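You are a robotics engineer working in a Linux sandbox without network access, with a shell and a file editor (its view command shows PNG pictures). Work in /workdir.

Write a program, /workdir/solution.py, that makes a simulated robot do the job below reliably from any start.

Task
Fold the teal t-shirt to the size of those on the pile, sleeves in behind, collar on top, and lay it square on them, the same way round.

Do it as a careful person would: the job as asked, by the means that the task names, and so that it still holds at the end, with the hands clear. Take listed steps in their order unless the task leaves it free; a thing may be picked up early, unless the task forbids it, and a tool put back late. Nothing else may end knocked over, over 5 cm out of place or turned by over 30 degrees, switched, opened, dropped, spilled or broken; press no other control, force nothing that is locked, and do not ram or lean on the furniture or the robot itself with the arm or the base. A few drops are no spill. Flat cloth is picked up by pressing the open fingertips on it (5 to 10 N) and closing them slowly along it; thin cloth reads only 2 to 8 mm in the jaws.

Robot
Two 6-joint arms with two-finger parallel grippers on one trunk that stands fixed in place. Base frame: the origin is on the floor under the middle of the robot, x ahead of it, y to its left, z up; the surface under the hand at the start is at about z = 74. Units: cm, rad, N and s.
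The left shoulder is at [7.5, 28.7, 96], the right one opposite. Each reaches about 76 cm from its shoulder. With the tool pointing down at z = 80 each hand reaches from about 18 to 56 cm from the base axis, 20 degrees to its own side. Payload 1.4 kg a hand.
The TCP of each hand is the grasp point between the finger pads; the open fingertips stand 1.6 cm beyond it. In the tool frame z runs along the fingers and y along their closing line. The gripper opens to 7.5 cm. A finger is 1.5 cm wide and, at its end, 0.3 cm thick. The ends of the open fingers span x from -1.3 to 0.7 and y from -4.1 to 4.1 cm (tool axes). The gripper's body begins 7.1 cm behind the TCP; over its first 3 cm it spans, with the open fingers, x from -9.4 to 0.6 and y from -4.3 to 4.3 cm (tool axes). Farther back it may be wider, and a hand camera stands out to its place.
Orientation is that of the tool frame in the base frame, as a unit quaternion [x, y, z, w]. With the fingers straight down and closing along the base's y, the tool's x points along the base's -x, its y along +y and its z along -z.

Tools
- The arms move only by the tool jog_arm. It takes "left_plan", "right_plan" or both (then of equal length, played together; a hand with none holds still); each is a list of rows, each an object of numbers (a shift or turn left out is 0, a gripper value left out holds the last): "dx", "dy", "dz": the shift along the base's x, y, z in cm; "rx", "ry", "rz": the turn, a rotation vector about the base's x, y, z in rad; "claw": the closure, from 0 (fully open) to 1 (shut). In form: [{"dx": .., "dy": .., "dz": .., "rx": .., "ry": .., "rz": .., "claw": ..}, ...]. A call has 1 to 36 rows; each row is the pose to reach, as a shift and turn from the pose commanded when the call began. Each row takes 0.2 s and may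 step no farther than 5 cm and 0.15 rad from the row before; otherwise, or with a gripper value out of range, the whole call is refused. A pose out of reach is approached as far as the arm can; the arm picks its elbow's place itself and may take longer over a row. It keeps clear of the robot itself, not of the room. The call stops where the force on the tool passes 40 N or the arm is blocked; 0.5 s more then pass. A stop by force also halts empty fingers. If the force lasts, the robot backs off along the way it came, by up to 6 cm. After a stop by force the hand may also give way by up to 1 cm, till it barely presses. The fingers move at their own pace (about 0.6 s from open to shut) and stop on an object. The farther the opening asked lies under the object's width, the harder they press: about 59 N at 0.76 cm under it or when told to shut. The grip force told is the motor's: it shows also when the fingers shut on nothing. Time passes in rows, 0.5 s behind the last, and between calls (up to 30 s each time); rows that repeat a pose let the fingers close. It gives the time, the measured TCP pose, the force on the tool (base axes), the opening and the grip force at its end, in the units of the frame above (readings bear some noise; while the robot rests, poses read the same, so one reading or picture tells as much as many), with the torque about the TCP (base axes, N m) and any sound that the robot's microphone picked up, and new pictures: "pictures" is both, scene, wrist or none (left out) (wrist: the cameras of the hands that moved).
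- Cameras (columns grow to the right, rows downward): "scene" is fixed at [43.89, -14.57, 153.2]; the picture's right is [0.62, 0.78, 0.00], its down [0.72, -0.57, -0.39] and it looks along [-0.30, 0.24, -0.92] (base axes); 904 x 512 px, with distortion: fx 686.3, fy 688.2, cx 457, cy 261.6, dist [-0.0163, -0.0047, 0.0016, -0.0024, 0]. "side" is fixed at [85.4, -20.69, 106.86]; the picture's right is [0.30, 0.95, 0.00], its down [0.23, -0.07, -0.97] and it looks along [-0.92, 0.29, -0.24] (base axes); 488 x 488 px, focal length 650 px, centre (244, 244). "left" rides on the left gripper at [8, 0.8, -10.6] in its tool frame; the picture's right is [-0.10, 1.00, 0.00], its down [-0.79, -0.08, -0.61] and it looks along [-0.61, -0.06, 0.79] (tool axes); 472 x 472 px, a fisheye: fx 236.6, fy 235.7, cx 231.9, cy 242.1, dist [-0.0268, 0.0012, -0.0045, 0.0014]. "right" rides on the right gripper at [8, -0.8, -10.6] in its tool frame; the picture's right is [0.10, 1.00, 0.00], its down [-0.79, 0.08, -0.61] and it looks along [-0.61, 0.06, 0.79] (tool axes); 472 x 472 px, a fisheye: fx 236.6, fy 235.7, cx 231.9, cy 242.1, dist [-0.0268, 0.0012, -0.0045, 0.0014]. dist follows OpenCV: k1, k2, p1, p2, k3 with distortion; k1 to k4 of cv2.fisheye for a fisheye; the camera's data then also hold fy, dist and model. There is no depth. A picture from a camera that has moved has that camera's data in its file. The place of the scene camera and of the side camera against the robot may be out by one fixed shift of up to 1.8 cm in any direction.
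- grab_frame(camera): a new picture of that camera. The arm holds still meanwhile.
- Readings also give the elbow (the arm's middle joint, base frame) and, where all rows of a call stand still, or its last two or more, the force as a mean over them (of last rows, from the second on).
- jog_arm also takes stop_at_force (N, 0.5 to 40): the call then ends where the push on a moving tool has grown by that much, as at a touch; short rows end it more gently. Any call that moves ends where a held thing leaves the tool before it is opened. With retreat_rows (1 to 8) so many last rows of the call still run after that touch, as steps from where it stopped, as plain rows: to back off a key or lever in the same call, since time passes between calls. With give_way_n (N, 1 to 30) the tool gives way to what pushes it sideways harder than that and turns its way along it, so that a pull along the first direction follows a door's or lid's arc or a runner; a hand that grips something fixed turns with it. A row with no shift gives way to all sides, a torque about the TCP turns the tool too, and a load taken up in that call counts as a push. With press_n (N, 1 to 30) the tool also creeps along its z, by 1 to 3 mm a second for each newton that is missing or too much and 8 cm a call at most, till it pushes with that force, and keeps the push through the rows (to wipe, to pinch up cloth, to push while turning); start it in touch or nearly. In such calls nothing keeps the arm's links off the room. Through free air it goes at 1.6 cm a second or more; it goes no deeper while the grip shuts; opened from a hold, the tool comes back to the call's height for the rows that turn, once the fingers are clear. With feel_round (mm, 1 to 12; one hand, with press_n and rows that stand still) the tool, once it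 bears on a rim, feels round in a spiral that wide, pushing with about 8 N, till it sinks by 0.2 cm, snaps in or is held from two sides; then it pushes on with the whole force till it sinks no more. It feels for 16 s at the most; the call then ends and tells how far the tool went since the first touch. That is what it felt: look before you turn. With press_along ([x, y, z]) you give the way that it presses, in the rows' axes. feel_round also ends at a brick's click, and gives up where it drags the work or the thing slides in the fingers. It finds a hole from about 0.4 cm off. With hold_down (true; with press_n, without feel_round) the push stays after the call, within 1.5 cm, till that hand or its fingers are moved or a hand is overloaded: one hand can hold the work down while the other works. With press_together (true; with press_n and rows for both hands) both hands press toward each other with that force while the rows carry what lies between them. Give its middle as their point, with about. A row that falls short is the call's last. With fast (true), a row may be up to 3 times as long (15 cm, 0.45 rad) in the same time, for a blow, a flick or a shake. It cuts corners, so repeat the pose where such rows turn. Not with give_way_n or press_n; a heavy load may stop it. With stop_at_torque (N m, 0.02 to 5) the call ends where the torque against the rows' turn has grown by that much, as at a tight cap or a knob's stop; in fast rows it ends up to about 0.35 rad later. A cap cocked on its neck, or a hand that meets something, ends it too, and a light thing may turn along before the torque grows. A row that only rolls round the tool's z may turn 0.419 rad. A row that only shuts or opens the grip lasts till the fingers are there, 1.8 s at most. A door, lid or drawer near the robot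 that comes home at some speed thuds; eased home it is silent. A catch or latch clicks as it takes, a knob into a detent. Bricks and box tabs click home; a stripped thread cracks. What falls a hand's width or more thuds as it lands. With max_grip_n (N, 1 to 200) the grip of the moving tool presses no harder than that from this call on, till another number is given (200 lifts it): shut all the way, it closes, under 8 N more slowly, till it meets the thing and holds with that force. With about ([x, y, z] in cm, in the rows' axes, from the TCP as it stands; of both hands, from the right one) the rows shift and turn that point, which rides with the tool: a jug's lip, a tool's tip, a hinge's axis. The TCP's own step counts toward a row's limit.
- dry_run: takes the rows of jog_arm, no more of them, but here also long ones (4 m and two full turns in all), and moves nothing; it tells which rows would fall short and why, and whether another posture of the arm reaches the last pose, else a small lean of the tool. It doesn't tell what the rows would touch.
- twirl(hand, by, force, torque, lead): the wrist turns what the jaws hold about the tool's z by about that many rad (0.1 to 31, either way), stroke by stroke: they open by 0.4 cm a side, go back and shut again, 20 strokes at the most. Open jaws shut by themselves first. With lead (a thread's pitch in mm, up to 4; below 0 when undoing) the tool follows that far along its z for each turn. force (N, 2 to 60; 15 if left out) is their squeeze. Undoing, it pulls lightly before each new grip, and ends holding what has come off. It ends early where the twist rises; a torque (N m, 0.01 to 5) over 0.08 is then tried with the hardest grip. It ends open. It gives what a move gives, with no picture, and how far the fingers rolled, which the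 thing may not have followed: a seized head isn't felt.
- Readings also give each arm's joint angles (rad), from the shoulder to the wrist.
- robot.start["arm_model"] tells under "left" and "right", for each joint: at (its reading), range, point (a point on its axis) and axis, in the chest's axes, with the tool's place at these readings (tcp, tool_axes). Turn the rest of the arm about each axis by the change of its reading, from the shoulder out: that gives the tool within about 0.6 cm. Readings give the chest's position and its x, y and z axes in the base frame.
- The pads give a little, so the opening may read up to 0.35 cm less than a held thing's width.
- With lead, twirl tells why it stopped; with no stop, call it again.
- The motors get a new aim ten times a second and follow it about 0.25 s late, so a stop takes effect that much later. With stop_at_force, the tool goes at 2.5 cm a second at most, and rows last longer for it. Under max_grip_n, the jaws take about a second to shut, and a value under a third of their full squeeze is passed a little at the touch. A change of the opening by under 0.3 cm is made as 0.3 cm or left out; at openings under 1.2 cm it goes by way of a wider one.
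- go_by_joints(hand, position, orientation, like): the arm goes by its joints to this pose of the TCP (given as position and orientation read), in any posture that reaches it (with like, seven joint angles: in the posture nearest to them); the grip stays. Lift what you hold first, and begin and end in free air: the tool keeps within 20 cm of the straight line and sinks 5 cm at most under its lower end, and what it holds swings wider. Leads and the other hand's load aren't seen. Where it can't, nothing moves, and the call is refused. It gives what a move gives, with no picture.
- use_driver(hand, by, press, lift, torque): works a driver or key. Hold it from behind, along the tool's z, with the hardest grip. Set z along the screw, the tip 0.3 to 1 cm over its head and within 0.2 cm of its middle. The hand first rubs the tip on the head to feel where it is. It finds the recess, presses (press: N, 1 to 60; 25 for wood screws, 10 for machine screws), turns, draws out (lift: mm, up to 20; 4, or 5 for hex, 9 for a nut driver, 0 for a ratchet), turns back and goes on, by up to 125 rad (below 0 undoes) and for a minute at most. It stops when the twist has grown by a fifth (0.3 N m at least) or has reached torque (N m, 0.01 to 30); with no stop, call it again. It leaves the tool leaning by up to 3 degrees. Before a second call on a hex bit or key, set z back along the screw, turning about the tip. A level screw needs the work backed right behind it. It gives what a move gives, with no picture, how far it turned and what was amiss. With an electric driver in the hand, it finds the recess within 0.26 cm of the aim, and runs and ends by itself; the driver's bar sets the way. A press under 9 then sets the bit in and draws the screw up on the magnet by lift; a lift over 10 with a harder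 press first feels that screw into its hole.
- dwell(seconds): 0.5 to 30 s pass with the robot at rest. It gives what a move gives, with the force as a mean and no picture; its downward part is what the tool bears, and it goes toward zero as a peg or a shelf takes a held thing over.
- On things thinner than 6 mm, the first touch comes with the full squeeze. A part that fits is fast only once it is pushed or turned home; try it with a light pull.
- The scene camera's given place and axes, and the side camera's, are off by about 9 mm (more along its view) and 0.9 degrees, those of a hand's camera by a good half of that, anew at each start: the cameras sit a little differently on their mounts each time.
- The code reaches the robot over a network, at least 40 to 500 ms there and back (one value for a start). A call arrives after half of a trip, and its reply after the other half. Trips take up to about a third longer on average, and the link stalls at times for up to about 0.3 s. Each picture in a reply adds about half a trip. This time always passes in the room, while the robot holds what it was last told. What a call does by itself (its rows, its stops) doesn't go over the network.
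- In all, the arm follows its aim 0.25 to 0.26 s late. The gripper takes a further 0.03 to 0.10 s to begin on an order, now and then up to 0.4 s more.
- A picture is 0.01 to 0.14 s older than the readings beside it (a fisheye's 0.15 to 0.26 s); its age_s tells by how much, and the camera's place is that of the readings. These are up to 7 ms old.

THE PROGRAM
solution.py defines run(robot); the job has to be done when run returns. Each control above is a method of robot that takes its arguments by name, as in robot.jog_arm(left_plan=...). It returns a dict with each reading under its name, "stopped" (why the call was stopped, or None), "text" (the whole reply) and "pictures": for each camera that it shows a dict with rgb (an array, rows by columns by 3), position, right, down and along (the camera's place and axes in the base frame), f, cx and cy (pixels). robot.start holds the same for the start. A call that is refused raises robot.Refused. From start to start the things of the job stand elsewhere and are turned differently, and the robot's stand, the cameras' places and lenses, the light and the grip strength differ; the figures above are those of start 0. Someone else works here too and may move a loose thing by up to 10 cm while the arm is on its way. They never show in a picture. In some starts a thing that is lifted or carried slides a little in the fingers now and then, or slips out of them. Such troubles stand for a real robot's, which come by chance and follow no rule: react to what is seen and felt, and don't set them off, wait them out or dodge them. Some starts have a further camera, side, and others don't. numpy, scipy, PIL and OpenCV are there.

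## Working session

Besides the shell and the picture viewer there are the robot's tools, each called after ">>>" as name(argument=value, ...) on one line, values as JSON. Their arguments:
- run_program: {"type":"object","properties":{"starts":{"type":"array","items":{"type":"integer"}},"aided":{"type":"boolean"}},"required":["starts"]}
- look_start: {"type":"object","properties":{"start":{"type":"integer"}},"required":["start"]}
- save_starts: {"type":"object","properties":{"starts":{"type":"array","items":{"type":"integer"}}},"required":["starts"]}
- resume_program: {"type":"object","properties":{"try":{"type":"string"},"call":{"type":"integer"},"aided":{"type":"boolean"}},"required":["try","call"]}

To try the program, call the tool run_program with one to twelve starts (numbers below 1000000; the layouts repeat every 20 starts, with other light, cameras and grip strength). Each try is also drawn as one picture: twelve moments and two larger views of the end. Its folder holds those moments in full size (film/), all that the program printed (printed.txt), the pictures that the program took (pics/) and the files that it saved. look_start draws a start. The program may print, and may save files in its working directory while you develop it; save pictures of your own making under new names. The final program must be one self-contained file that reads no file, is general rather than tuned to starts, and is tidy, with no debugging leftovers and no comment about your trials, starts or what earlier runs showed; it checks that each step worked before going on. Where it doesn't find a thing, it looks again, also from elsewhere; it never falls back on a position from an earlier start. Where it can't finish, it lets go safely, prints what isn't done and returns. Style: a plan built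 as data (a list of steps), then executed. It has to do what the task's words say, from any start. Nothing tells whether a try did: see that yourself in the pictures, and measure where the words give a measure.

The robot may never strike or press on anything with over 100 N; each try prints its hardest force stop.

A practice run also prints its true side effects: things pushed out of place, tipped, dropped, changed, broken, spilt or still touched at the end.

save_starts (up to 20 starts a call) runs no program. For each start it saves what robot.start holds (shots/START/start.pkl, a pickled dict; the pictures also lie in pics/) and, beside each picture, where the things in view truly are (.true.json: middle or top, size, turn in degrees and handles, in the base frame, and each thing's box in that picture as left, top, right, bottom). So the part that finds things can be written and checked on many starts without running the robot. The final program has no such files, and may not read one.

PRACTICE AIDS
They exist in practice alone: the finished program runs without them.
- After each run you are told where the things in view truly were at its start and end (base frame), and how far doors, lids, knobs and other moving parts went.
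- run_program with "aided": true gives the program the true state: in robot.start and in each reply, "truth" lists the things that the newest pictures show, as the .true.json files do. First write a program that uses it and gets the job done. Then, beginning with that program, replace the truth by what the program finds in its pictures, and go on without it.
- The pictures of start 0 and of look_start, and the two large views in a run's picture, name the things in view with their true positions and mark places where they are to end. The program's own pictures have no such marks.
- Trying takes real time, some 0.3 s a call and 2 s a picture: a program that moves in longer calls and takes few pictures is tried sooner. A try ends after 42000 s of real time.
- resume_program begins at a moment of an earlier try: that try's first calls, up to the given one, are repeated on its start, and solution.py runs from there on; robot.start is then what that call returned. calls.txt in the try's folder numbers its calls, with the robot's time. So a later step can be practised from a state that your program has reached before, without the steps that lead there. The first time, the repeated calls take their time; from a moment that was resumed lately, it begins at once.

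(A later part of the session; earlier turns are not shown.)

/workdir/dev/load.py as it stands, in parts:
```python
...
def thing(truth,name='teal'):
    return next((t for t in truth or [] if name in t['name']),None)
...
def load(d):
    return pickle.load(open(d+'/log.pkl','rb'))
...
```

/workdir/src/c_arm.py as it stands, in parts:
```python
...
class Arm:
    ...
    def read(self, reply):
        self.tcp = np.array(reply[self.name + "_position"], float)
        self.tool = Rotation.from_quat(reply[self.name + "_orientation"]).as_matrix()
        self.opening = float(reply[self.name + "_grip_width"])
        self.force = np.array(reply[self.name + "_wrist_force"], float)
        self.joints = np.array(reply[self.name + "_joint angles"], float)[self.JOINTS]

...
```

View /workdir/view/f.jpg

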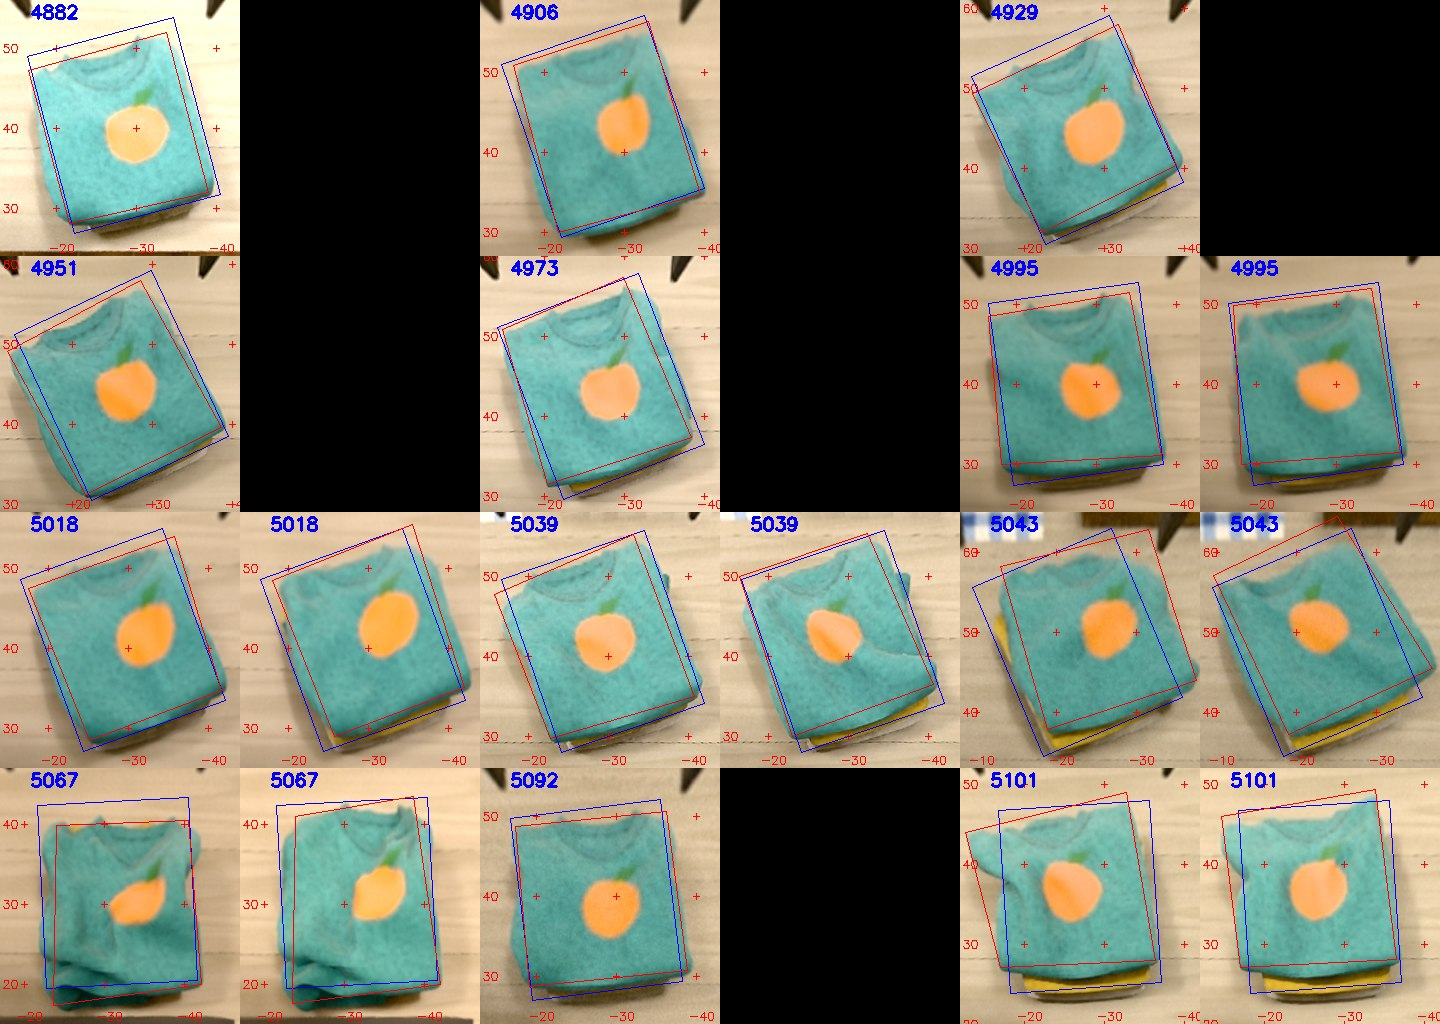

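```bash
cd /workdir && cat dev/ln.py; python dev/ln.py 031; python - <<'E'
exec(open('dev/load.py').read())
L=load('runs/031_start4929')
trs=[x['reply'].get('truth') for x in L if 'reply' in x]
print(thing(trs[-1])); print(thing(trs[-1],'yellow'))
E
grep -n -E "carry|slide|stop=stopped" runs/031_start5067/log.txt | cut -c1-330 | head -50
```

```text
exec(open('dev/load.py').read())
# ln.py RUN: true lengths on the table and on the pile
def dims(t,ang):
    F=Frame(np.array(t['centre'][:2]),ang); c=F.local(np.array(t['corners'])[:,:2]); c=np.array([corner(c,a,b) for a,b in((1,-1),(1,1),(-1,1),(-1,-1))])
    F=Frame(c[2:].mean(0)@F.axes()+F.origin,ang-bearing((c[:2].mean(0)-c[2:].mean(0))))
    c=F.local(np.array(t['corners'])[:,:2]); c=np.array([corner(c,a,b) for a,b in((1,-1),(1,1),(-1,1),(-1,-1))])
    n=F.local(np.array(t['neck'][:2])); h=F.local(np.array(t['own_corners'])[:2,:2])
    return 'L %.1f R %.1f neck %.1f,%4.1f hem %.1f w %.1f/%.1f'%(c[0,0]-c[3,0],c[1,0]-c[2,0],*n,h[:,0].mean(),c[1,1]-c[0,1],c[2,1]-c[3,1])
for run in sys.argv[1:]:
  for d in sorted(glob.glob(f'runs/{run}_*'),key=lambda d:int(d.split('start')[-1])):
    if not os.path.exists(d+'/log.pkl'): continue
    L=load(d); tr=lambda i: next(thing(x['reply'].get('truth')) for x in L[:i][::-1] if 'reply' in x and thing(x['reply'].get('truth')))
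    K=[i for i,e in enumerate(L) if e.get('tag')=='carry']; P=[i for i,e in enumerate(L) if e.get('tag')=='placed']
    if not K or not P: continue
    n=int(d.split('start')[-1]); a,b=tr(K[0]),tr(P[0])
    print(n,'v%d'%((n//20)%12),'len %.1f'%L[K[0]]['length'],'| table',dims(a,90),'h %.1f'%(a['top_z']-74),'| pile',dims(b,L[K[0]]['pile'][1]),'h %.1f'%(b['top_z']-78.2))
4882 v4 len 22.4 | table L 21.5 R 21.9 neck 22.2, 1.8 hem 16.9 w 16.7/17.9 h 4.2 | pile L 19.8 R 20.8 neck 20.8, 0.5 hem 16.1 w 17.9/17.8 h 3.9
4906 v5 len 23.9 | table L 21.8 R 24.0 neck 23.5, 1.7 hem 15.4 w 16.6/18.3 h 3.8 | pile L 21.6 R 22.6 neck 22.7, 1.2 hem 15.2 w 17.7/18.3 h 4.4
4929 v6 len 22.1 | table L 20.8 R 20.7 neck 21.2, 1.0 hem 17.4 w 17.4/18.6 h 4.1 | pile L 19.3 R 19.0 neck 20.1, 1.3 hem 16.9 w 20.1/18.8 h 4.2
4951 v7 len 23.0 | table L 21.6 R 22.2 neck 22.4, 0.8 hem 17.0 w 17.7/18.8 h 3.6 | pile L 20.4 R 21.0 neck 21.0, 0.7 hem 16.3 w 18.8/18.9 h 4.1
4973 v8 len 21.6 | table L 19.5 R 19.8 neck 21.5, 2.3 hem 16.4 w 17.1/18.7 h 5.9 | pile L 20.2 R 21.7 neck 20.9, 3.3 hem 16.5 w 16.4/18.9 h 4.7
4995 v9 len 22.4 | table L 20.7 R 22.5 neck 22.1, 2.3 hem 17.1 w 17.0/18.9 h 3.6 | pile L 18.7 R 20.8 neck 20.2, 0.8 hem 15.7 w 17.9/20.0 h 3.6
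5018 v10 len 23.0 | table L 21.8 R 22.3 neck 22.7, 0.8 hem 16.4 w 17.5/17.8 h 3.8 | pile L 20.6 R 20.1 neck 21.3, 1.4 hem 15.6 w 19.4/17.7 h 4.2
5039 v11 len 23.1 | table L 21.1 R 21.8 neck 22.1, 0.8 hem 16.6 w 18.2/18.7 h 4.2 | pile L 19.3 R 21.6 neck 21.1, 0.9 hem 16.1 w 18.9/18.7 h 4.0
5043 v0 len 23.2 | table L 21.8 R 21.6 neck 22.8, 0.2 hem 16.3 w 19.3/20.1 h 3.7 | pile L 21.2 R 19.7 neck 21.5, 1.4 hem 15.7 w 18.9/19.6 h 3.3
5067 v1 len 24.1 | table L 21.7 R 23.7 neck 23.4, 1.6 hem 15.9 w 16.2/19.9 h 3.8 | pile L 22.5 R 20.5 neck 21.8, 1.5 hem 7.6 w 16.5/18.6 h 6.4
5092 v2 len 22.0 | table L 21.1 R 21.5 neck 21.3, 1.6 hem 17.5 w 17.0/19.8 h 3.7 | pile L 20.1 R 20.1 neck 20.5, 0.6 hem 16.7 w 19.0/19.8 h 4.0
5101 v3 len 22.6 | table L 21.4 R 21.7 neck 21.9,-0.0 hem 16.9 w 18.0/19.0 h 3.5 | pile L 17.4 R 21.2 neck 20.1,-0.3 hem 15.8 w 20.7/19.2 h 4.5
{'name': 'teal t-shirt', 'centre': [47.1, -34.6, 79.6], 'corners': [[40.6, -45.8, 80.6], [59.4, -42.5, 78.2], [55.0, -23.0, 79.5], [36.2, -27.6, 79.6]], 'top_z': 82.4, 'own_corners': [[54.7, -28.0, 79.1], [54.8, -36.5, 79.0], [49.3, -30.8, 78.7], [46.7, -33.7, 79.3]], 'lies_open': 0.29, 'neck': [58.4, -33.8, 78.3]}
{'name': 'folded yellow t-shirt', 'centre': [47.7, -34.7, 77.1], 'size': [18.9, 22.9, 2.1], 'yaw': -79.0, 'tilt': 0, 'foot_top_z': [76.1, 78.2]}
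97:46 jog_arm bring_pile_near/slide_pile/look_at_pile/survey/move/jog t=86.1 real=1691 stop=None | l n=10 p=[33.14, 36.22, 94.97] F=[2.9, 0.7, 0.4] w=7.51 g=0.1 | r n=10 p=[28.16, -40.1, 101.01] F=[-2.5, 0.9, -2.0] w=7.45 g=0.0
99:47 grab_frame bring_pile_near/slide_pile/look_at_pile/survey/view t=None real=1693 stop=None
102:48 dry_run bring_pile_near/slide_pile/push_pile/first_possible/can_do t=None real=1697 stop=None
106:49 jog_arm bring_pile_near/slide_pile/push_pile/move/jog t=90.8 real=1711 stop=None | r n=15 p=[32.5, -52.72, 77.58] F=[-0.3, 0.2, 0.8] w=7.45 g=0.0
108:50 jog_arm bring_pile_near/slide_pile/push_pile/move/jog t=95.7 real=1732 stop=None | r n=21 p=[28.26, -42.66, 87.21] F=[0.5, 0.3, -1.8] w=7.45 g=0.1
110:51 jog_arm bring_pile_near/slide_pile/look_at_pile/survey/move/jog t=99.6 real=1744 stop=None | l n=15 p=[33.38, 36.27, 94.64] F=[-3.1, 0.6, -0.2] w=7.51 g=0.0 | r n=15 p=[27.66, -30.49, 101.7] F=[0.1, -1.7, -2.9] w=7.45 g=0.1
112:52 grab_frame bring_pile_near/slide_pile/look_at_pile/survey/view t=None real=1747 stop=None
115:  # carry {'openings': {'left': 6.2, 'right': 7.5}, 'box': [[35.38, 2.14], 85.0], 'length': 24.12, 'width': 20.45, 'spots': {'left': [3.05, -7.48], 'right': [2.85, 6.61]}, 'pile': [[30.93, -31.58], 3.69]}
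116:53 dry_run carry_over/first_possible/can_do t=None real=1753 stop=None
118:54 dry_run carry_over/first_possible/can_do t=None real=1755 stop=None
121:55 jog_arm carry_over/handle/aim_at/move/jog t=104.4 real=1765 stop=None | l n=14 p=[27.88, 4.81, 82.7] F=[-2.6, 2.9, 1.1] w=6.21 g=0.0 | r n=14 p=[42.54, 2.7, 81.95] F=[-4.9, -3.7, -0.6] w=7.45 g=0.0
123:56 grab_frame carry_over/handle/aim_at/view t=None real=1767 stop=None
125:57 grab_frame carry_over/handle/aim_at/view t=None real=1769 stop=None
127:58 jog_arm carry_over/handle/pinch/press_and_shut/move/jog t=107.5 real=1863 stop=None | l n=9 p=[27.45, 5.2, 76.6] F=[-0.6, -0.2, 10.2] w=6.18 g=0.0 | r n=9 p=[42.41, 2.76, 76.01] F=[1.0, -0.6, 10.2] w=7.45 g=0.0
129:59 jog_arm carry_over/handle/pinch/press_and_shut/move/jog t=109.1 real=1950 stop=None | l n=2 p=[28.73, 5.4, 76.55] F=[2.2, 0.5, 7.6] w=0.61 g=17.7 | r n=2 p=[41.11, 3.68, 76.17] F=[-1.6, -0.2, 12.5] w=1.19 g=23.8
132:60 jog_arm carry_over/handle/pinch/move/jog t=110.3 real=2052 stop=None | l n=3 p=[28.01, 5.08, 79.54] F=[-0.6, 1.0, -1.3] w=2.49 g=0.0
134:61 jog_arm carry_over/handle/pinch/press_and_shut/move/jog t=112.6 real=2238 stop=None | l n=8 p=[27.46, 5.38, 76.5] F=[0.1, -0.8, 7.9] w=7.48 g=0.0
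136:62 jog_arm carry_over/handle/pinch/press_and_shut/move/jog t=114.2 real=2369 stop=None | l n=2 p=[28.43, 5.73, 76.39] F=[2.0, 0.8, 4.1] w=0.46 g=57.7
139:63 jog_arm carry_over/handle/move/jog t=116.9 real=2575 stop=None | l n=10 p=[26.98, -2.63, 95.92] F=[4.8, -1.2, -2.9] w=0.46 g=57.6 | r n=10 p=[40.39, -6.34, 93.28] F=[-4.6, 1.3, -0.5] w=0.96 g=55.5
141:64 jog_arm carry_over/handle/move/jog t=120.6 real=2885 stop=None | l n=15 p=[15.35, -22.64, 99.88] F=[0.0, -1.4, -2.5] w=0.46 g=58.2 | r n=15 p=[16.83, -33.78, 97.42] F=[2.6, 4.8, 2.7] w=0.93 g=52.4
143:65 jog_arm carry_over/handle/move/jog t=122.5 real=2991 stop=None | l n=6 p=[25.78, -23.82, 91.35] F=[-0.8, -1.0, -0.4] w=0.43 g=58.4 | r n=6 p=[26.35, -35.22, 87.97] F=[-1.1, 3.4, 1.8] w=0.93 g=52.8
145:66 jog_arm carry_over/handle/move/jog t=124.0 real=3073 stop=None | l n=5 p=[30.4, -24.52, 84.95] F=[-1.6, 1.2, 0.7] w=0.43 g=58.3 | r n=5 p=[30.77, -35.72, 82.18] F=[0.6, 3.9, 2.1] w=0.93 g=53.2
147:67 jog_arm carry_over/handle/move/jog t=125.2 real=3131 stop=stopped in row 2 (right hand): the force on the tool passed its limit at 46 N (the readings are from after the stop) (hand on the robot's body); the commanded pose is now the measured one | l n=2 p=[31.66, -25.42, 84.16] F=[0.7, -6.9, -1.6] w=0.43 g=58.5 | r n=2 p=
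148:68 jog_arm carry_over/handle/move/jog t=126.4 real=3176 stop=stopped in row 3 (right hand): the force on the tool passed its limit at 47 N (the readings are from after the stop) (hand on the robot's body); the commanded pose is now the measured one | l n=8 p=[32.39, -24.71, 85.74] F=[0.4, 0.9, 0.3] w=3.54 g=0.2 | r n=8 p=[31
190:87 jog_arm put_pile_back/slide_pile/look_at_pile/look_at_shirt/survey/move/jog t=163.9 real=3667 stop=None | l n=2 p=[32.55, 35.81, 94.08] F=[-2.0, -0.8, 0.1] w=7.51 g=0.1 | r n=2 p=[27.96, -31.44, 101.04] F=[-0.3, -0.6, 2.0] w=7.51 g=0.0
192:88 grab_frame put_pile_back/slide_pile/look_at_pile/look_at_shirt/survey/view t=None real=3669 stop=None
195:89 dry_run put_pile_back/slide_pile/push_pile/first_possible/can_do t=None real=3670 stop=None
199:90 jog_arm put_pile_back/slide_pile/push_pile/move/jog t=168.8 real=3679 stop=None | r n=18 p=[27.44, -20.49, 77.45] F=[0.8, -0.3, 1.2] w=7.51 g=0.0
201:91 jog_arm put_pile_back/slide_pile/push_pile/move/jog t=173.9 real=3757 stop=None | r n=22 p=[26.37, -29.27, 86.66] F=[0.2, -0.8, -1.0] w=7.51 g=0.1
203:92 jog_arm put_pile_back/slide_pile/look_at_pile/look_at_shirt/survey/move/jog t=178.2 real=3771 stop=None | l n=18 p=[32.62, 35.81, 94.14] F=[-1.1, -0.1, -1.5] w=7.51 g=0.0 | r n=18 p=[28.11, -39.77, 101.06] F=[-1.3, 1.4, -1.3] w=7.51 g=0.0
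205:93 grab_frame put_pile_back/slide_pile/look_at_pile/look_at_shirt/survey/view t=None real=3772 stop=None
```

```bash
cd /workdir && sed -n 147,148p runs/031_start5067/log.txt | cut -c250-500; for n in 5043 5101; do grep -E "# (carry|chosen|slip|placed|unreach)|carry_over/handle/move" runs/031_start$n/log.txt | tail -15 | cut -c1-300; done; grep -h "# placed" runs/031_*/log.txt | cut -c1-170; cat dev/p10.py
```

```text
| l n=2 p=[31.66, -25.42, 84.16] F=[0.7, -6.9, -1.6] w=0.43 g=58.5 | r n=2 p=[31.4, -36.0, 81.73] F=[0.3, 0.9, 6.2] w=0.93 g=52.6
| l n=8 p=[32.39, -24.71, 85.74] F=[0.4, 0.9, 0.3] w=3.54 g=0.2 | r n=8 p=[31.34, -36.57, 81.48] F=[0.2, 0.2, 4.9] w=3.51 g=0.1
  # slip {'name': 'right', 'slip': [-0.22, 0.81, 0.14], 'doubt': 0.0, 'goal': [44.45, -13.91, 74.3]}
  # chosen {'choice': [4]}
  # carry {'openings': {'left': 6.9, 'right': 7.5}, 'box': [[35.5, 2.38], 90.0], 'length': 23.25, 'width': 22.5, 'spots': {'left': [3.79, -7.5], 'right': [3.59, 7.81]}, 'pile': [[48.57, -22.72], 24.88]}
  # chosen {'choice': [0, -38, 48, [-160, 28], [-15, 24]]}
  # slip {'name': 'left', 'slip': [0.09, -0.61, -0.12], 'doubt': 0.02, 'goal': [28.0, 6.16, 74.6]}
  # slip {'name': 'right', 'slip': [0.26, 0.73, -0.04], 'doubt': 0.0, 'goal': [43.31, 5.96, 74.6]}
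51 jog_arm carry_over/handle/move/jog t=98.8 real=1947 stop=None | l n=9 p=[27.11, -2.67, 96.55] F=[5.5, -1.3, -3.4] w=0.81 g=15.6 | r n=9 p=[41.08, -4.21, 94.42] F=[-5.1, 0.7, -2.1] w=0.86 g=49.8
52 jog_arm carry_over/handle/move/jog t=102.1 real=2187 stop=None | l n=12 p=[31.64, -20.64, 101.22] F=[0.7, -4.2, -2.8] w=0.79 g=15.3 | r n=12 p=[37.61, -33.52, 98.33] F=[1.6, 7.4, 2.7] w=0.86 g=49.8
53 jog_arm carry_over/handle/move/jog t=104.0 real=2326 stop=None | l n=6 p=[41.41, -17.03, 92.53] F=[1.7, -5.0, -0.7] w=0.79 g=14.8 | r n=6 p=[47.05, -29.69, 89.8] F=[-1.2, 6.5, 1.3] w=0.86 g=48.8
54 jog_arm carry_over/handle/move/jog t=105.6 real=2466 stop=None | l n=5 p=[47.62, -15.21, 85.67] F=[-1.4, -2.8, -0.8] w=0.79 g=14.9 | r n=5 p=[52.87, -27.63, 83.25] F=[-2.5, 5.6, 2.4] w=0.86 g=49.3
55 jog_arm carry_over/handle/move/jog t=107.7 real=2581 stop=None | l n=7 p=[47.78, -10.18, 93.82] F=[-0.4, -0.3, -0.9] w=3.5 g=0.2 | r n=7 p=[56.53, -33.25, 93.59] F=[0.1, 1.3, -1.0] w=3.54 g=0.1
  # placed {'beneath': [[0.01, -1.99], 6.0], 'overhang': [[-0.4, -0.89], [-0.57, 2.8]], 'ways': [[0.0, -3.5], [3.47, 0.0]]}
  # placed {'beneath': [[0.03, -1.77], 5.0], 'overhang': [[-0.9, -0.08], [-0.79, 2.82]], 'ways': [[0.0, -2.42], [2.36, 0.0]]}
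  # placed {'beneath': [[-0.19, -1.24], 5.0], 'overhang': [[-1.2, 0.63], [-0.36, 2.7]], 'ways': [[0.0, -0.64], [1.17, 0.36]]}
  # chosen {'choice': [4]}
  # slip {'name': 'left', 'slip': [-0.08, 0.03, 0.04], 'doubt': 0.0, 'goal': [26.55, -13.65, 74.3]}
  # slip {'name': 'right', 'slip': [0.05, 0.77, -0.0], 'doubt': 0.0, 'goal': [43.45, -14.4, 74.3]}
  # chosen {'choice': [4]}
  # carry {'openings': {'left': 6.78, 'right': 6.74}, 'box': [[34.7, 1.09], 89.0], 'length': 22.61, 'width': 20.77, 'spots': {'left': [4.33, -7.2], 'right': [4.13, 7.32]}, 'pile': [[35.58, -26.87], 3.77]}
  # chosen {'choice': [0, -38, 48, [-160, 28], [-15, 24]]}
  # slip {'name': 'left', 'slip': [0.36, -0.4, -0.45], 'doubt': 0.07, 'goal': [27.58, 5.55, 74.6]}
  # slip {'name': 'right', 'slip': [0.08, 0.61, 0.16], 'doubt': 0.01, 'goal': [42.09, 5.1, 74.6]}
50 jog_arm carry_over/handle/move/jog t=105.8 real=2057 stop=None | l n=10 p=[27.77, -1.4, 94.72] F=[5.3, -0.7, -2.4] w=0.63 g=36.3 | r n=10 p=[40.14, -6.08, 94.01] F=[-4.3, 1.4, -1.2] w=0.8 g=56.0
51 jog_arm carry_over/handle/move/jog t=109.8 real=2361 stop=None | l n=16 p=[23.0, -17.07, 98.92] F=[0.6, -3.1, -2.2] w=0.63 g=35.9 | r n=16 p=[22.75, -31.73, 98.37] F=[1.0, 7.7, 2.4] w=0.8 g=53.9
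52 jog_arm carry_over/handle/move/jog t=112.0 real=2524 stop=None | l n=7 p=[33.07, -17.9, 90.1] F=[-1.5, -2.5, -0.6] w=0.63 g=35.7 | r n=7 p=[32.34, -32.3, 89.29] F=[-0.7, 4.1, 2.2] w=0.8 g=53.4
53 jog_arm carry_over/handle/move/jog t=113.9 real=2661 stop=None | l n=5 p=[39.75, -18.87, 83.02] F=[-1.9, -0.9, 0.0] w=0.63 g=36.0 | r n=5 p=[38.55, -32.84, 81.84] F=[0.3, 3.0, 2.5] w=0.8 g=54.3
54 jog_arm carry_over/handle/move/jog t=115.9 real=2767 stop=None | l n=6 p=[41.64, -14.34, 91.36] F=[-1.3, 0.0, -1.8] w=3.53 g=0.2 | r n=6 p=[40.4, -38.17, 92.58] F=[0.5, 0.7, -2.2] w=3.5 g=0.1
  # placed {'beneath': [[-0.29, 1.48], -8.0], 'overhang': [[-1.72, 3.31], [-0.51, -0.37]], 'ways': [[1.64, -0.0], [0.0, 1.83]]}
  # placed {'beneath': [[-0.56, 0.82], -5.0], 'overhang': [[-1.83, 1.64], [-0.1, -0.12]], 'ways': [[0.55, -0.0], [0.0, 1.01]]}
  # chosen {'choice': [4]}
  # placed {'beneath': [[0.5, 0.94], 0.0], 'overhang': [[-0.39, 1.68], [-1.38, -0.21]], 'ways': [[1.39, -0.0], [0.96, 1.0]]}
  # placed {'beneath': [[0.89, 0.33], 1.0], 'overhang': [[0.84, 1.03], [-0.85, 0.23]], 'ways': [[0.0, -1.14], [0.86, 0.01]]}
  # placed {'beneath': [[0.36, 0.19], 0.0], 'overhang': [[-0.63, 1.21], [-1.35, 0.83]], 'ways': [[0.75, -0.0], [1.47, 0.0]]}
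  # placed {'beneath': [[0.46, 1.13], -1.0], 'overhang': [[-0.27, 2.15], [-1.24, 0.07]], 'ways': [[0.74, -0.0], [1.02, 1.08]]}
  # placed {'beneath': [[0.16, 0.21], 3.0], 'overhang': [[-0.64, 1.21], [-0.78, 0.57]], 'ways': [[0.0, -0.17], [1.04, 0.0]]}
  # placed {'beneath': [[-0.21, 0.43], 1.0], 'overhang': [[-1.45, 1.04], [-1.11, 0.02]], 'ways': [[0.74, -0.0], [0.33, 1.78]]}
  # placed {'beneath': [[-0.13, 0.02], 2.0], 'overhang': [[-1.41, 0.78], [-1.21, 0.48]], 'ways': [[0.6, -1.92], [0.5, 0.54]]}
  # placed {'beneath': [[-0.06, 0.5], -1.0], 'overhang': [[-1.48, 0.96], [-1.36, 0.13]], 'ways': [[0.46, -0.93], [0.96, 0.86]]}
  # placed {'beneath': [[0.28, -0.12], 0.0], 'overhang': [[-0.44, 0.41], [-1.01, 0.64]], 'ways': [[0.52, -0.43], [1.72, 0.0]]}
  # placed {'beneath': [[-0.19, -1.49], 3.0], 'overhang': [[-1.27, -0.92], [-0.77, 2.24]], 'ways': [[0.24, -1.86], [1.74, 0.0]]}
  # placed {'beneath': [[-0.06, -0.94], 2.0], 'overhang': [[-1.06, -0.17], [-0.67, 1.64]], 'ways': [[0.0, -2.2], [1.63, 0.0]]}
  # placed {'beneath': [[0.18, 0.38], 0.0], 'overhang': [[-0.45, 1.11], [-0.81, 0.36]], 'ways': [[1.65, -0.0], [0.11, 0.43]]}
  # placed {'beneath': [[-0.08, 0.39], -1.0], 'overhang': [[-0.89, 1.1], [-0.64, 0.36]], 'ways': [[0.71, -0.0], [0.0, 1.29]]}
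  # placed {'beneath': [[0.01, -1.99], 6.0], 'overhang': [[-0.4, -0.89], [-0.57, 2.8]], 'ways': [[0.0, -3.5], [3.47, 0.0]]}
  # placed {'beneath': [[0.03, -1.77], 5.0], 'overhang': [[-0.9, -0.08], [-0.79, 2.82]], 'ways': [[0.0, -2.42], [2.36, 0.0]]}
  # placed {'beneath': [[-0.19, -1.24], 5.0], 'overhang': [[-1.2, 0.63], [-0.36, 2.7]], 'ways': [[0.0, -0.64], [1.17, 0.36]]}
  # placed {'beneath': [[2.24, -0.24], 1.0], 'overhang': [[1.78, 0.17], [-2.66, 0.44]], 'ways': [[1.38, -1.8], [1.83, 1.04]]}
  # placed {'beneath': [[1.46, 0.15], -1.0], 'overhang': [[1.77, 0.28], [-1.23, 0.2]], 'ways': [[0.1, -1.38], [0.78, 1.72]]}
  # placed {'beneath': [[1.5, 0.03], 0.0], 'overhang': [[1.86, 0.3], [-1.13, 0.23]], 'ways': [[0.69, -2.85], [0.55, 1.46]]}
  # placed {'beneath': [[0.18, 0.36], -1.0], 'overhang': [[-0.88, 1.46], [-1.32, 0.86]], 'ways': [[0.26, -0.0], [1.51, 0.0]]}
  # placed {'beneath': [[-0.29, 1.48], -8.0], 'overhang': [[-1.72, 3.31], [-0.51, -0.37]], 'ways': [[1.64, -0.0], [0.0, 1.83]]}
  # placed {'beneath': [[-0.56, 0.82], -5.0], 'overhang': [[-1.83, 1.64], [-0.1, -0.12]], 'ways': [[0.55, -0.0], [0.0, 1.01]]}
exec(open('dev/load.py').read())
def quad(t,ang):
    F=Frame(np.array(t['centre'][:2]),ang); c=F.local(np.array(t['corners'])[:,:2]); P=np.array([F.point(*corner(c,a,b)) for a,b in((1,-1),(1,1),(-1,1),(-1,-1))])
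    return P,bearing(P[:2].mean(0)-P[2:].mean(0)),bearing(P[2]-P[3])+90,bearing(np.array(t['neck'][:2])-P[2:].mean(0))
R=[]
for run in sys.argv[1:]:
  for d in sorted(glob.glob(f'runs/{run}_*'),key=lambda d:int(d.split('start')[-1])):
    L=load(d); K=[i for i,e in enumerate(L) if e.get('tag')=='carry']; P=[i for i,e in enumerate(L) if e['kind']=='view' and 'check_on_pile' in e['where']]
    if not P or not [e for e in L if e.get('tag')=='held' and 'carry' in e['where']]: continue
    tr=lambda i,n='teal': next(thing(x['reply'].get('truth'),n) for x in L[:i][::-1] if 'reply' in x and thing(x['reply'].get('truth'),n))
    c=L[K[0]]; a,b,y=tr(K[0]),tr(P[0]),tr(P[0],'yellow t'); ya=y['yaw']+90
    nk=lambda t: np.linalg.norm(np.array(t['own_corners'])[:2,:2]-t['neck'][:2],axis=1)
    if (nk(b)-nk(a)).max()>3: continue
    Pa,*A=quad(a,90); Pb,*B=quad(b,ya); F=Frame(np.array(y['centre'][:2]),ya); box=Frame(np.array(c['box'][0]),c['box'][1])
    sl=[e['slip'] for e in L[K[0]:P[0]] if e.get('tag')=='slip']
    R.append([int(run),int(d[-4:]),*(np.array(A)-box.angle),box.angle-90,*(np.array(B)-ya),c['pile'][1]-ya,*F.local(np.array(c['pile'][0])),*F.local(Pb[:2].mean(0)),*F.local(Pb[2:].mean(0)),box.local(Pa[:2].mean(0))[1],box.local(Pa[2:].mean(0))[1],ya,sl[0][1],sl[1][1]])
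R=np.array(R); names='run n Tside Tfold Tneck box Pside Pfold Pneck pileang piles pilet Fs Ft Bs Bt TFt TBt ya slL slR'.split()
np.set_printoptions(precision=2)
for run in sorted(set(R[:,0])):
    m=R[:,0]==run; print(int(run),' '.join('%s %.1f±%.1f'%(n,R[m,i].mean(),R[m,i].std()) for i,n in enumerate(names) if i>1)); R[m,2:]-=R[m,2:].mean(0)
for tgt in ('Pside','Pfold','Pneck','Ft','Bt'):
    j=names.index(tgt); print(tgt,'sd %.1f'%R[:,j].std(),{n:round(float(np.corrcoef(R[:,i],R[:,j])[0,1]),2) for i,n in enumerate(names) if i>1 and n[0] not in 'PFB'})
X=[]
for r in R:
    L=load(glob.glob(f'runs/0{int(r[0])}_start{int(r[1])}')[0]); k=next(i for i,e in enumerate(L) if e.get('tag')=='carry'); c=L[k]
    i=max(i for i,e in enumerate(L[:k]) if e['kind']=='view' and 'check_halved' in e['where'])
    sh=find_shirt(*mkview(L[i]).from_above(TABLE+1.5),60); box=Frame(np.array(c['box'][0]),c['box'][1]); lo=box.local(sh.points); pr=box.local(sh.print)
    fr=(corner(lo,1,1)+corner(lo,1,-1))/2; bk=(corner(lo,-1,1)+corner(lo,-1,-1))/2
    fold=fit_line(lo[(lo[:,0]<lo[:,0].min()+3)&(np.abs(lo[:,1])<7)],90).angle-90
    X.append([(pr[:,1].max()+pr[:,1].min())/2,fr[1],bk[1],fold,c['spots']['left'][1]/2+c['spots']['right'][1]/2,c['pile'][1],c['pile'][0][0],c['box'][1]])
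X=np.array(X); fn='print front back fold spots pileang pilex box'.split(); print(fn,X.mean(0),X.std(0)); X0=X.mean(0)
for run in set(R[:,0]): X[R[:,0]==run]-=X[R[:,0]==run].mean(0)
for tgt in ('Pside','Pfold','Ft','Bt','Fs','Bs'):
    y=R[:,names.index(tgt)]; sel=[]
    for _ in range(3):
        best=min((np.linalg.lstsq(X[:,sel+[i]],y,rcond=None)[1][0],i) for i in range(len(fn)) if i not in sel); sel.append(best[1])
        co=np.linalg.lstsq(X[:,sel],y,rcond=None)[0]; print(tgt,'sd %.2f -> %.2f'%(y.std(),np.sqrt(best[0]/len(y))),{fn[i]:round(float(v),3) for i,v in zip(sel,co)})
```

View /workdir/runs/031_start5067/film.png

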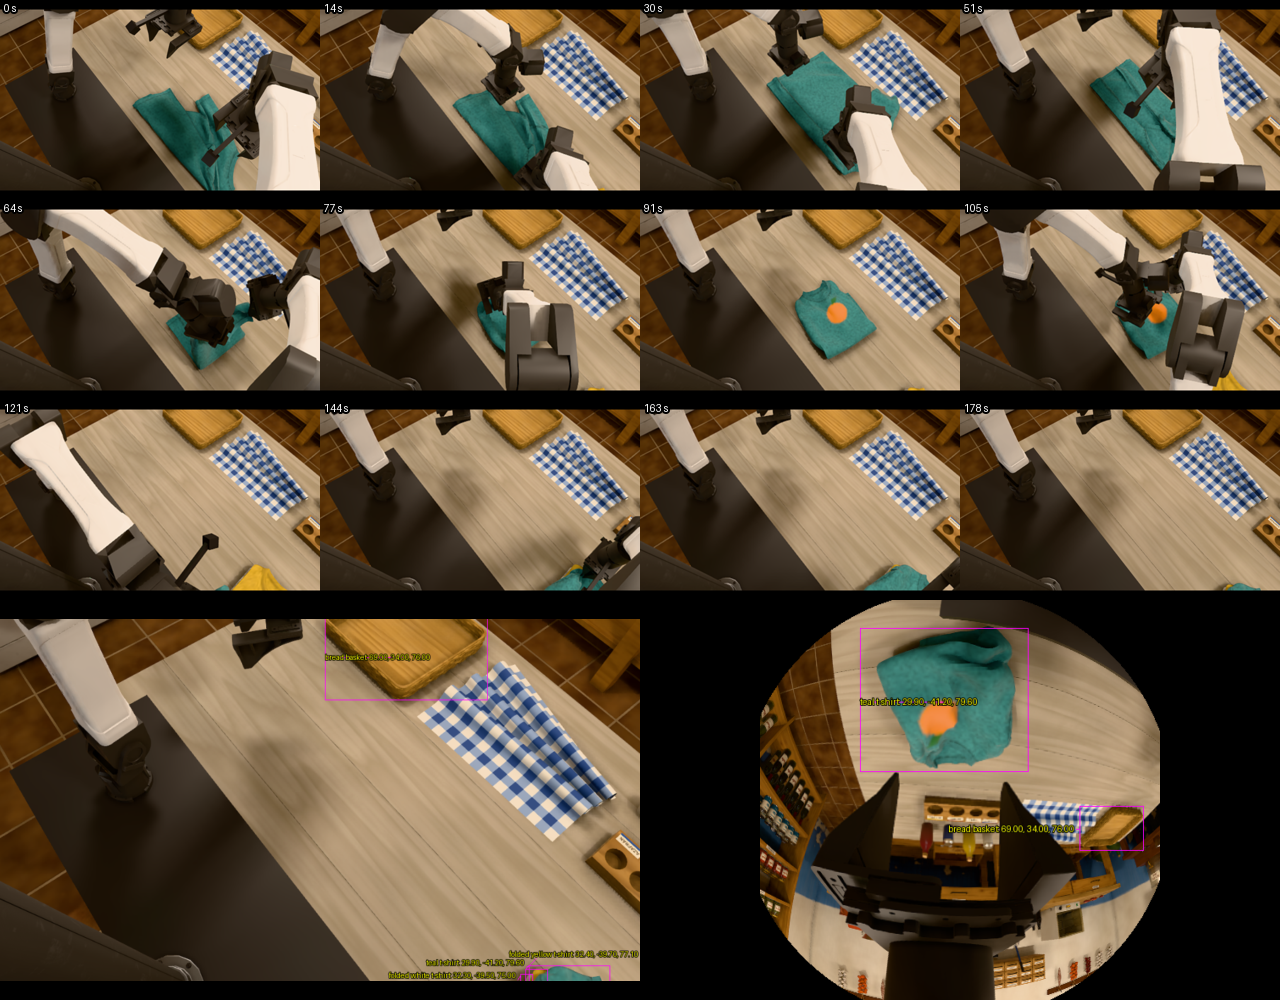

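```bash
cd /workdir && cat dev/cm.py; sed -n 115,148p runs/031_start5067/log.txt | grep "#" | cut -c1-420
```

```text
# clearance model (dev only): spheres on the links
import numpy as np, cv2, pickle, os
def frames(arm,q):
    turn,shift,P,A=np.eye(3),np.zeros(3),[],[]
    for point,axis,angle in zip(arm.points,arm.axes,q-arm.zero):
        P.append(turn@point+shift); A.append(turn@axis); turn=turn@cv2.Rodrigues(axis*angle)[0]; shift=P[-1]-turn@point
    def fr(o,u,n):
        u=u-n*(u@n); u=u/np.linalg.norm(u); return np.c_[u,n,np.cross(u,n),o]
    return np.array([fr(P[1],P[2]-P[1],A[1]),fr(P[2],P[3]-P[2],A[2]),fr(P[3],A[4],A[3]),fr(P[5],A[5],A[4]),np.c_[turn@arm.home[1],turn@arm.home[0]+shift]])
def centres(F,S,link): return np.einsum('...kij,kj->...ki',F[...,link,:,:],np.c_[S[:,:3],np.ones(len(S))])
def box_d(C,B):
    q=np.abs(C[...,None,:]-B[:,:3])-B[:,3:6]; return np.linalg.norm(np.maximum(q,0),axis=-1)+np.minimum(q.max(-1),0)-B[:,6]
if os.path.exists('/workdir/dev/cm_fit.pkl'): S,LINK,B=pickle.load(open('/workdir/dev/cm_fit.pkl','rb'))
def clearance(arms,qs,detail=False):
    C={h:centres(frames(arms[h],q),S,LINK) for h,q in qs.items()}
    body={h:(box_d(c,B)-S[:,3:4])[LINK>0].min() for h,c in C.items()}
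    if len(C)<2: return 99,body
    D=np.linalg.norm(C['left'][:,None]-C['right'][None],axis=-1)-S[:,3][:,None]-S[:,3][None]
    if detail: return D.min(),body,np.unravel_index(D.argmin(),D.shape)
    return D.min(),body
  # carry {'openings': {'left': 6.2, 'right': 7.5}, 'box': [[35.38, 2.14], 85.0], 'length': 24.12, 'width': 20.45, 'spots': {'left': [3.05, -7.48], 'right': [2.85, 6.61]}, 'pile': [[30.93, -31.58], 3.69]}
  # dry {'text': "right hand would fall short: row 20 (row 20: the arm would meet the robot's body; short by 1.4 cm and 0.052 rad; another posture of the arm reaches the last pose)"}
  # dry {'text': 'every row is in reach'}
  # chosen {'choice': [0, -38, 48, [-160, 18], [-15, 24]]}
  # miss {'left': [0.03, -0.01, -0.03], 'right': [0.08, 0.02, 0.28]}
  # slip {'name': 'left', 'slip': [0.16, -0.39, -0.38], 'doubt': 0.02, 'goal': [28.2, 5.83, 74.6]}
  # slip {'name': 'right', 'slip': [-0.04, -0.05, 0.07], 'doubt': 0.0, 'goal': [42.21, 4.4, 74.6]}
  # miss {'left': [-0.23, -0.05, -0.02], 'right': [-0.13, 0.01, 0.4]}
  # miss {'left': [1.16, 0.17, -0.13], 'right': [-1.52, 1.06, 0.59]}
  # held {'widths': {'left': 0.61, 'right': 1.19}}
  # miss {'left': [0.4, -0.23, 0.28]}
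  # miss {'left': [-0.16, 0.11, -0.13]}
  # miss {'left': [0.85, 0.48, -0.21]}
  # held {'widths': {'left': 0.46}}
  # miss {'left': [2.22, -0.57, 1.08], 'right': [-2.64, 1.01, 0.14]}
  # miss {'left': [-0.83, -2.15, 1.01], 'right': [-0.68, 3.03, 0.3]}
  # miss {'left': [-1.13, -2.19, 0.72], 'right': [-1.36, 2.53, -0.58]}
  # short {'text': ["right hand out of reach, approached as far as the arm can: row 4 (row 4: the arm would meet the robot's body; short by 1.4 cm and 0.052 rad)"]}
```

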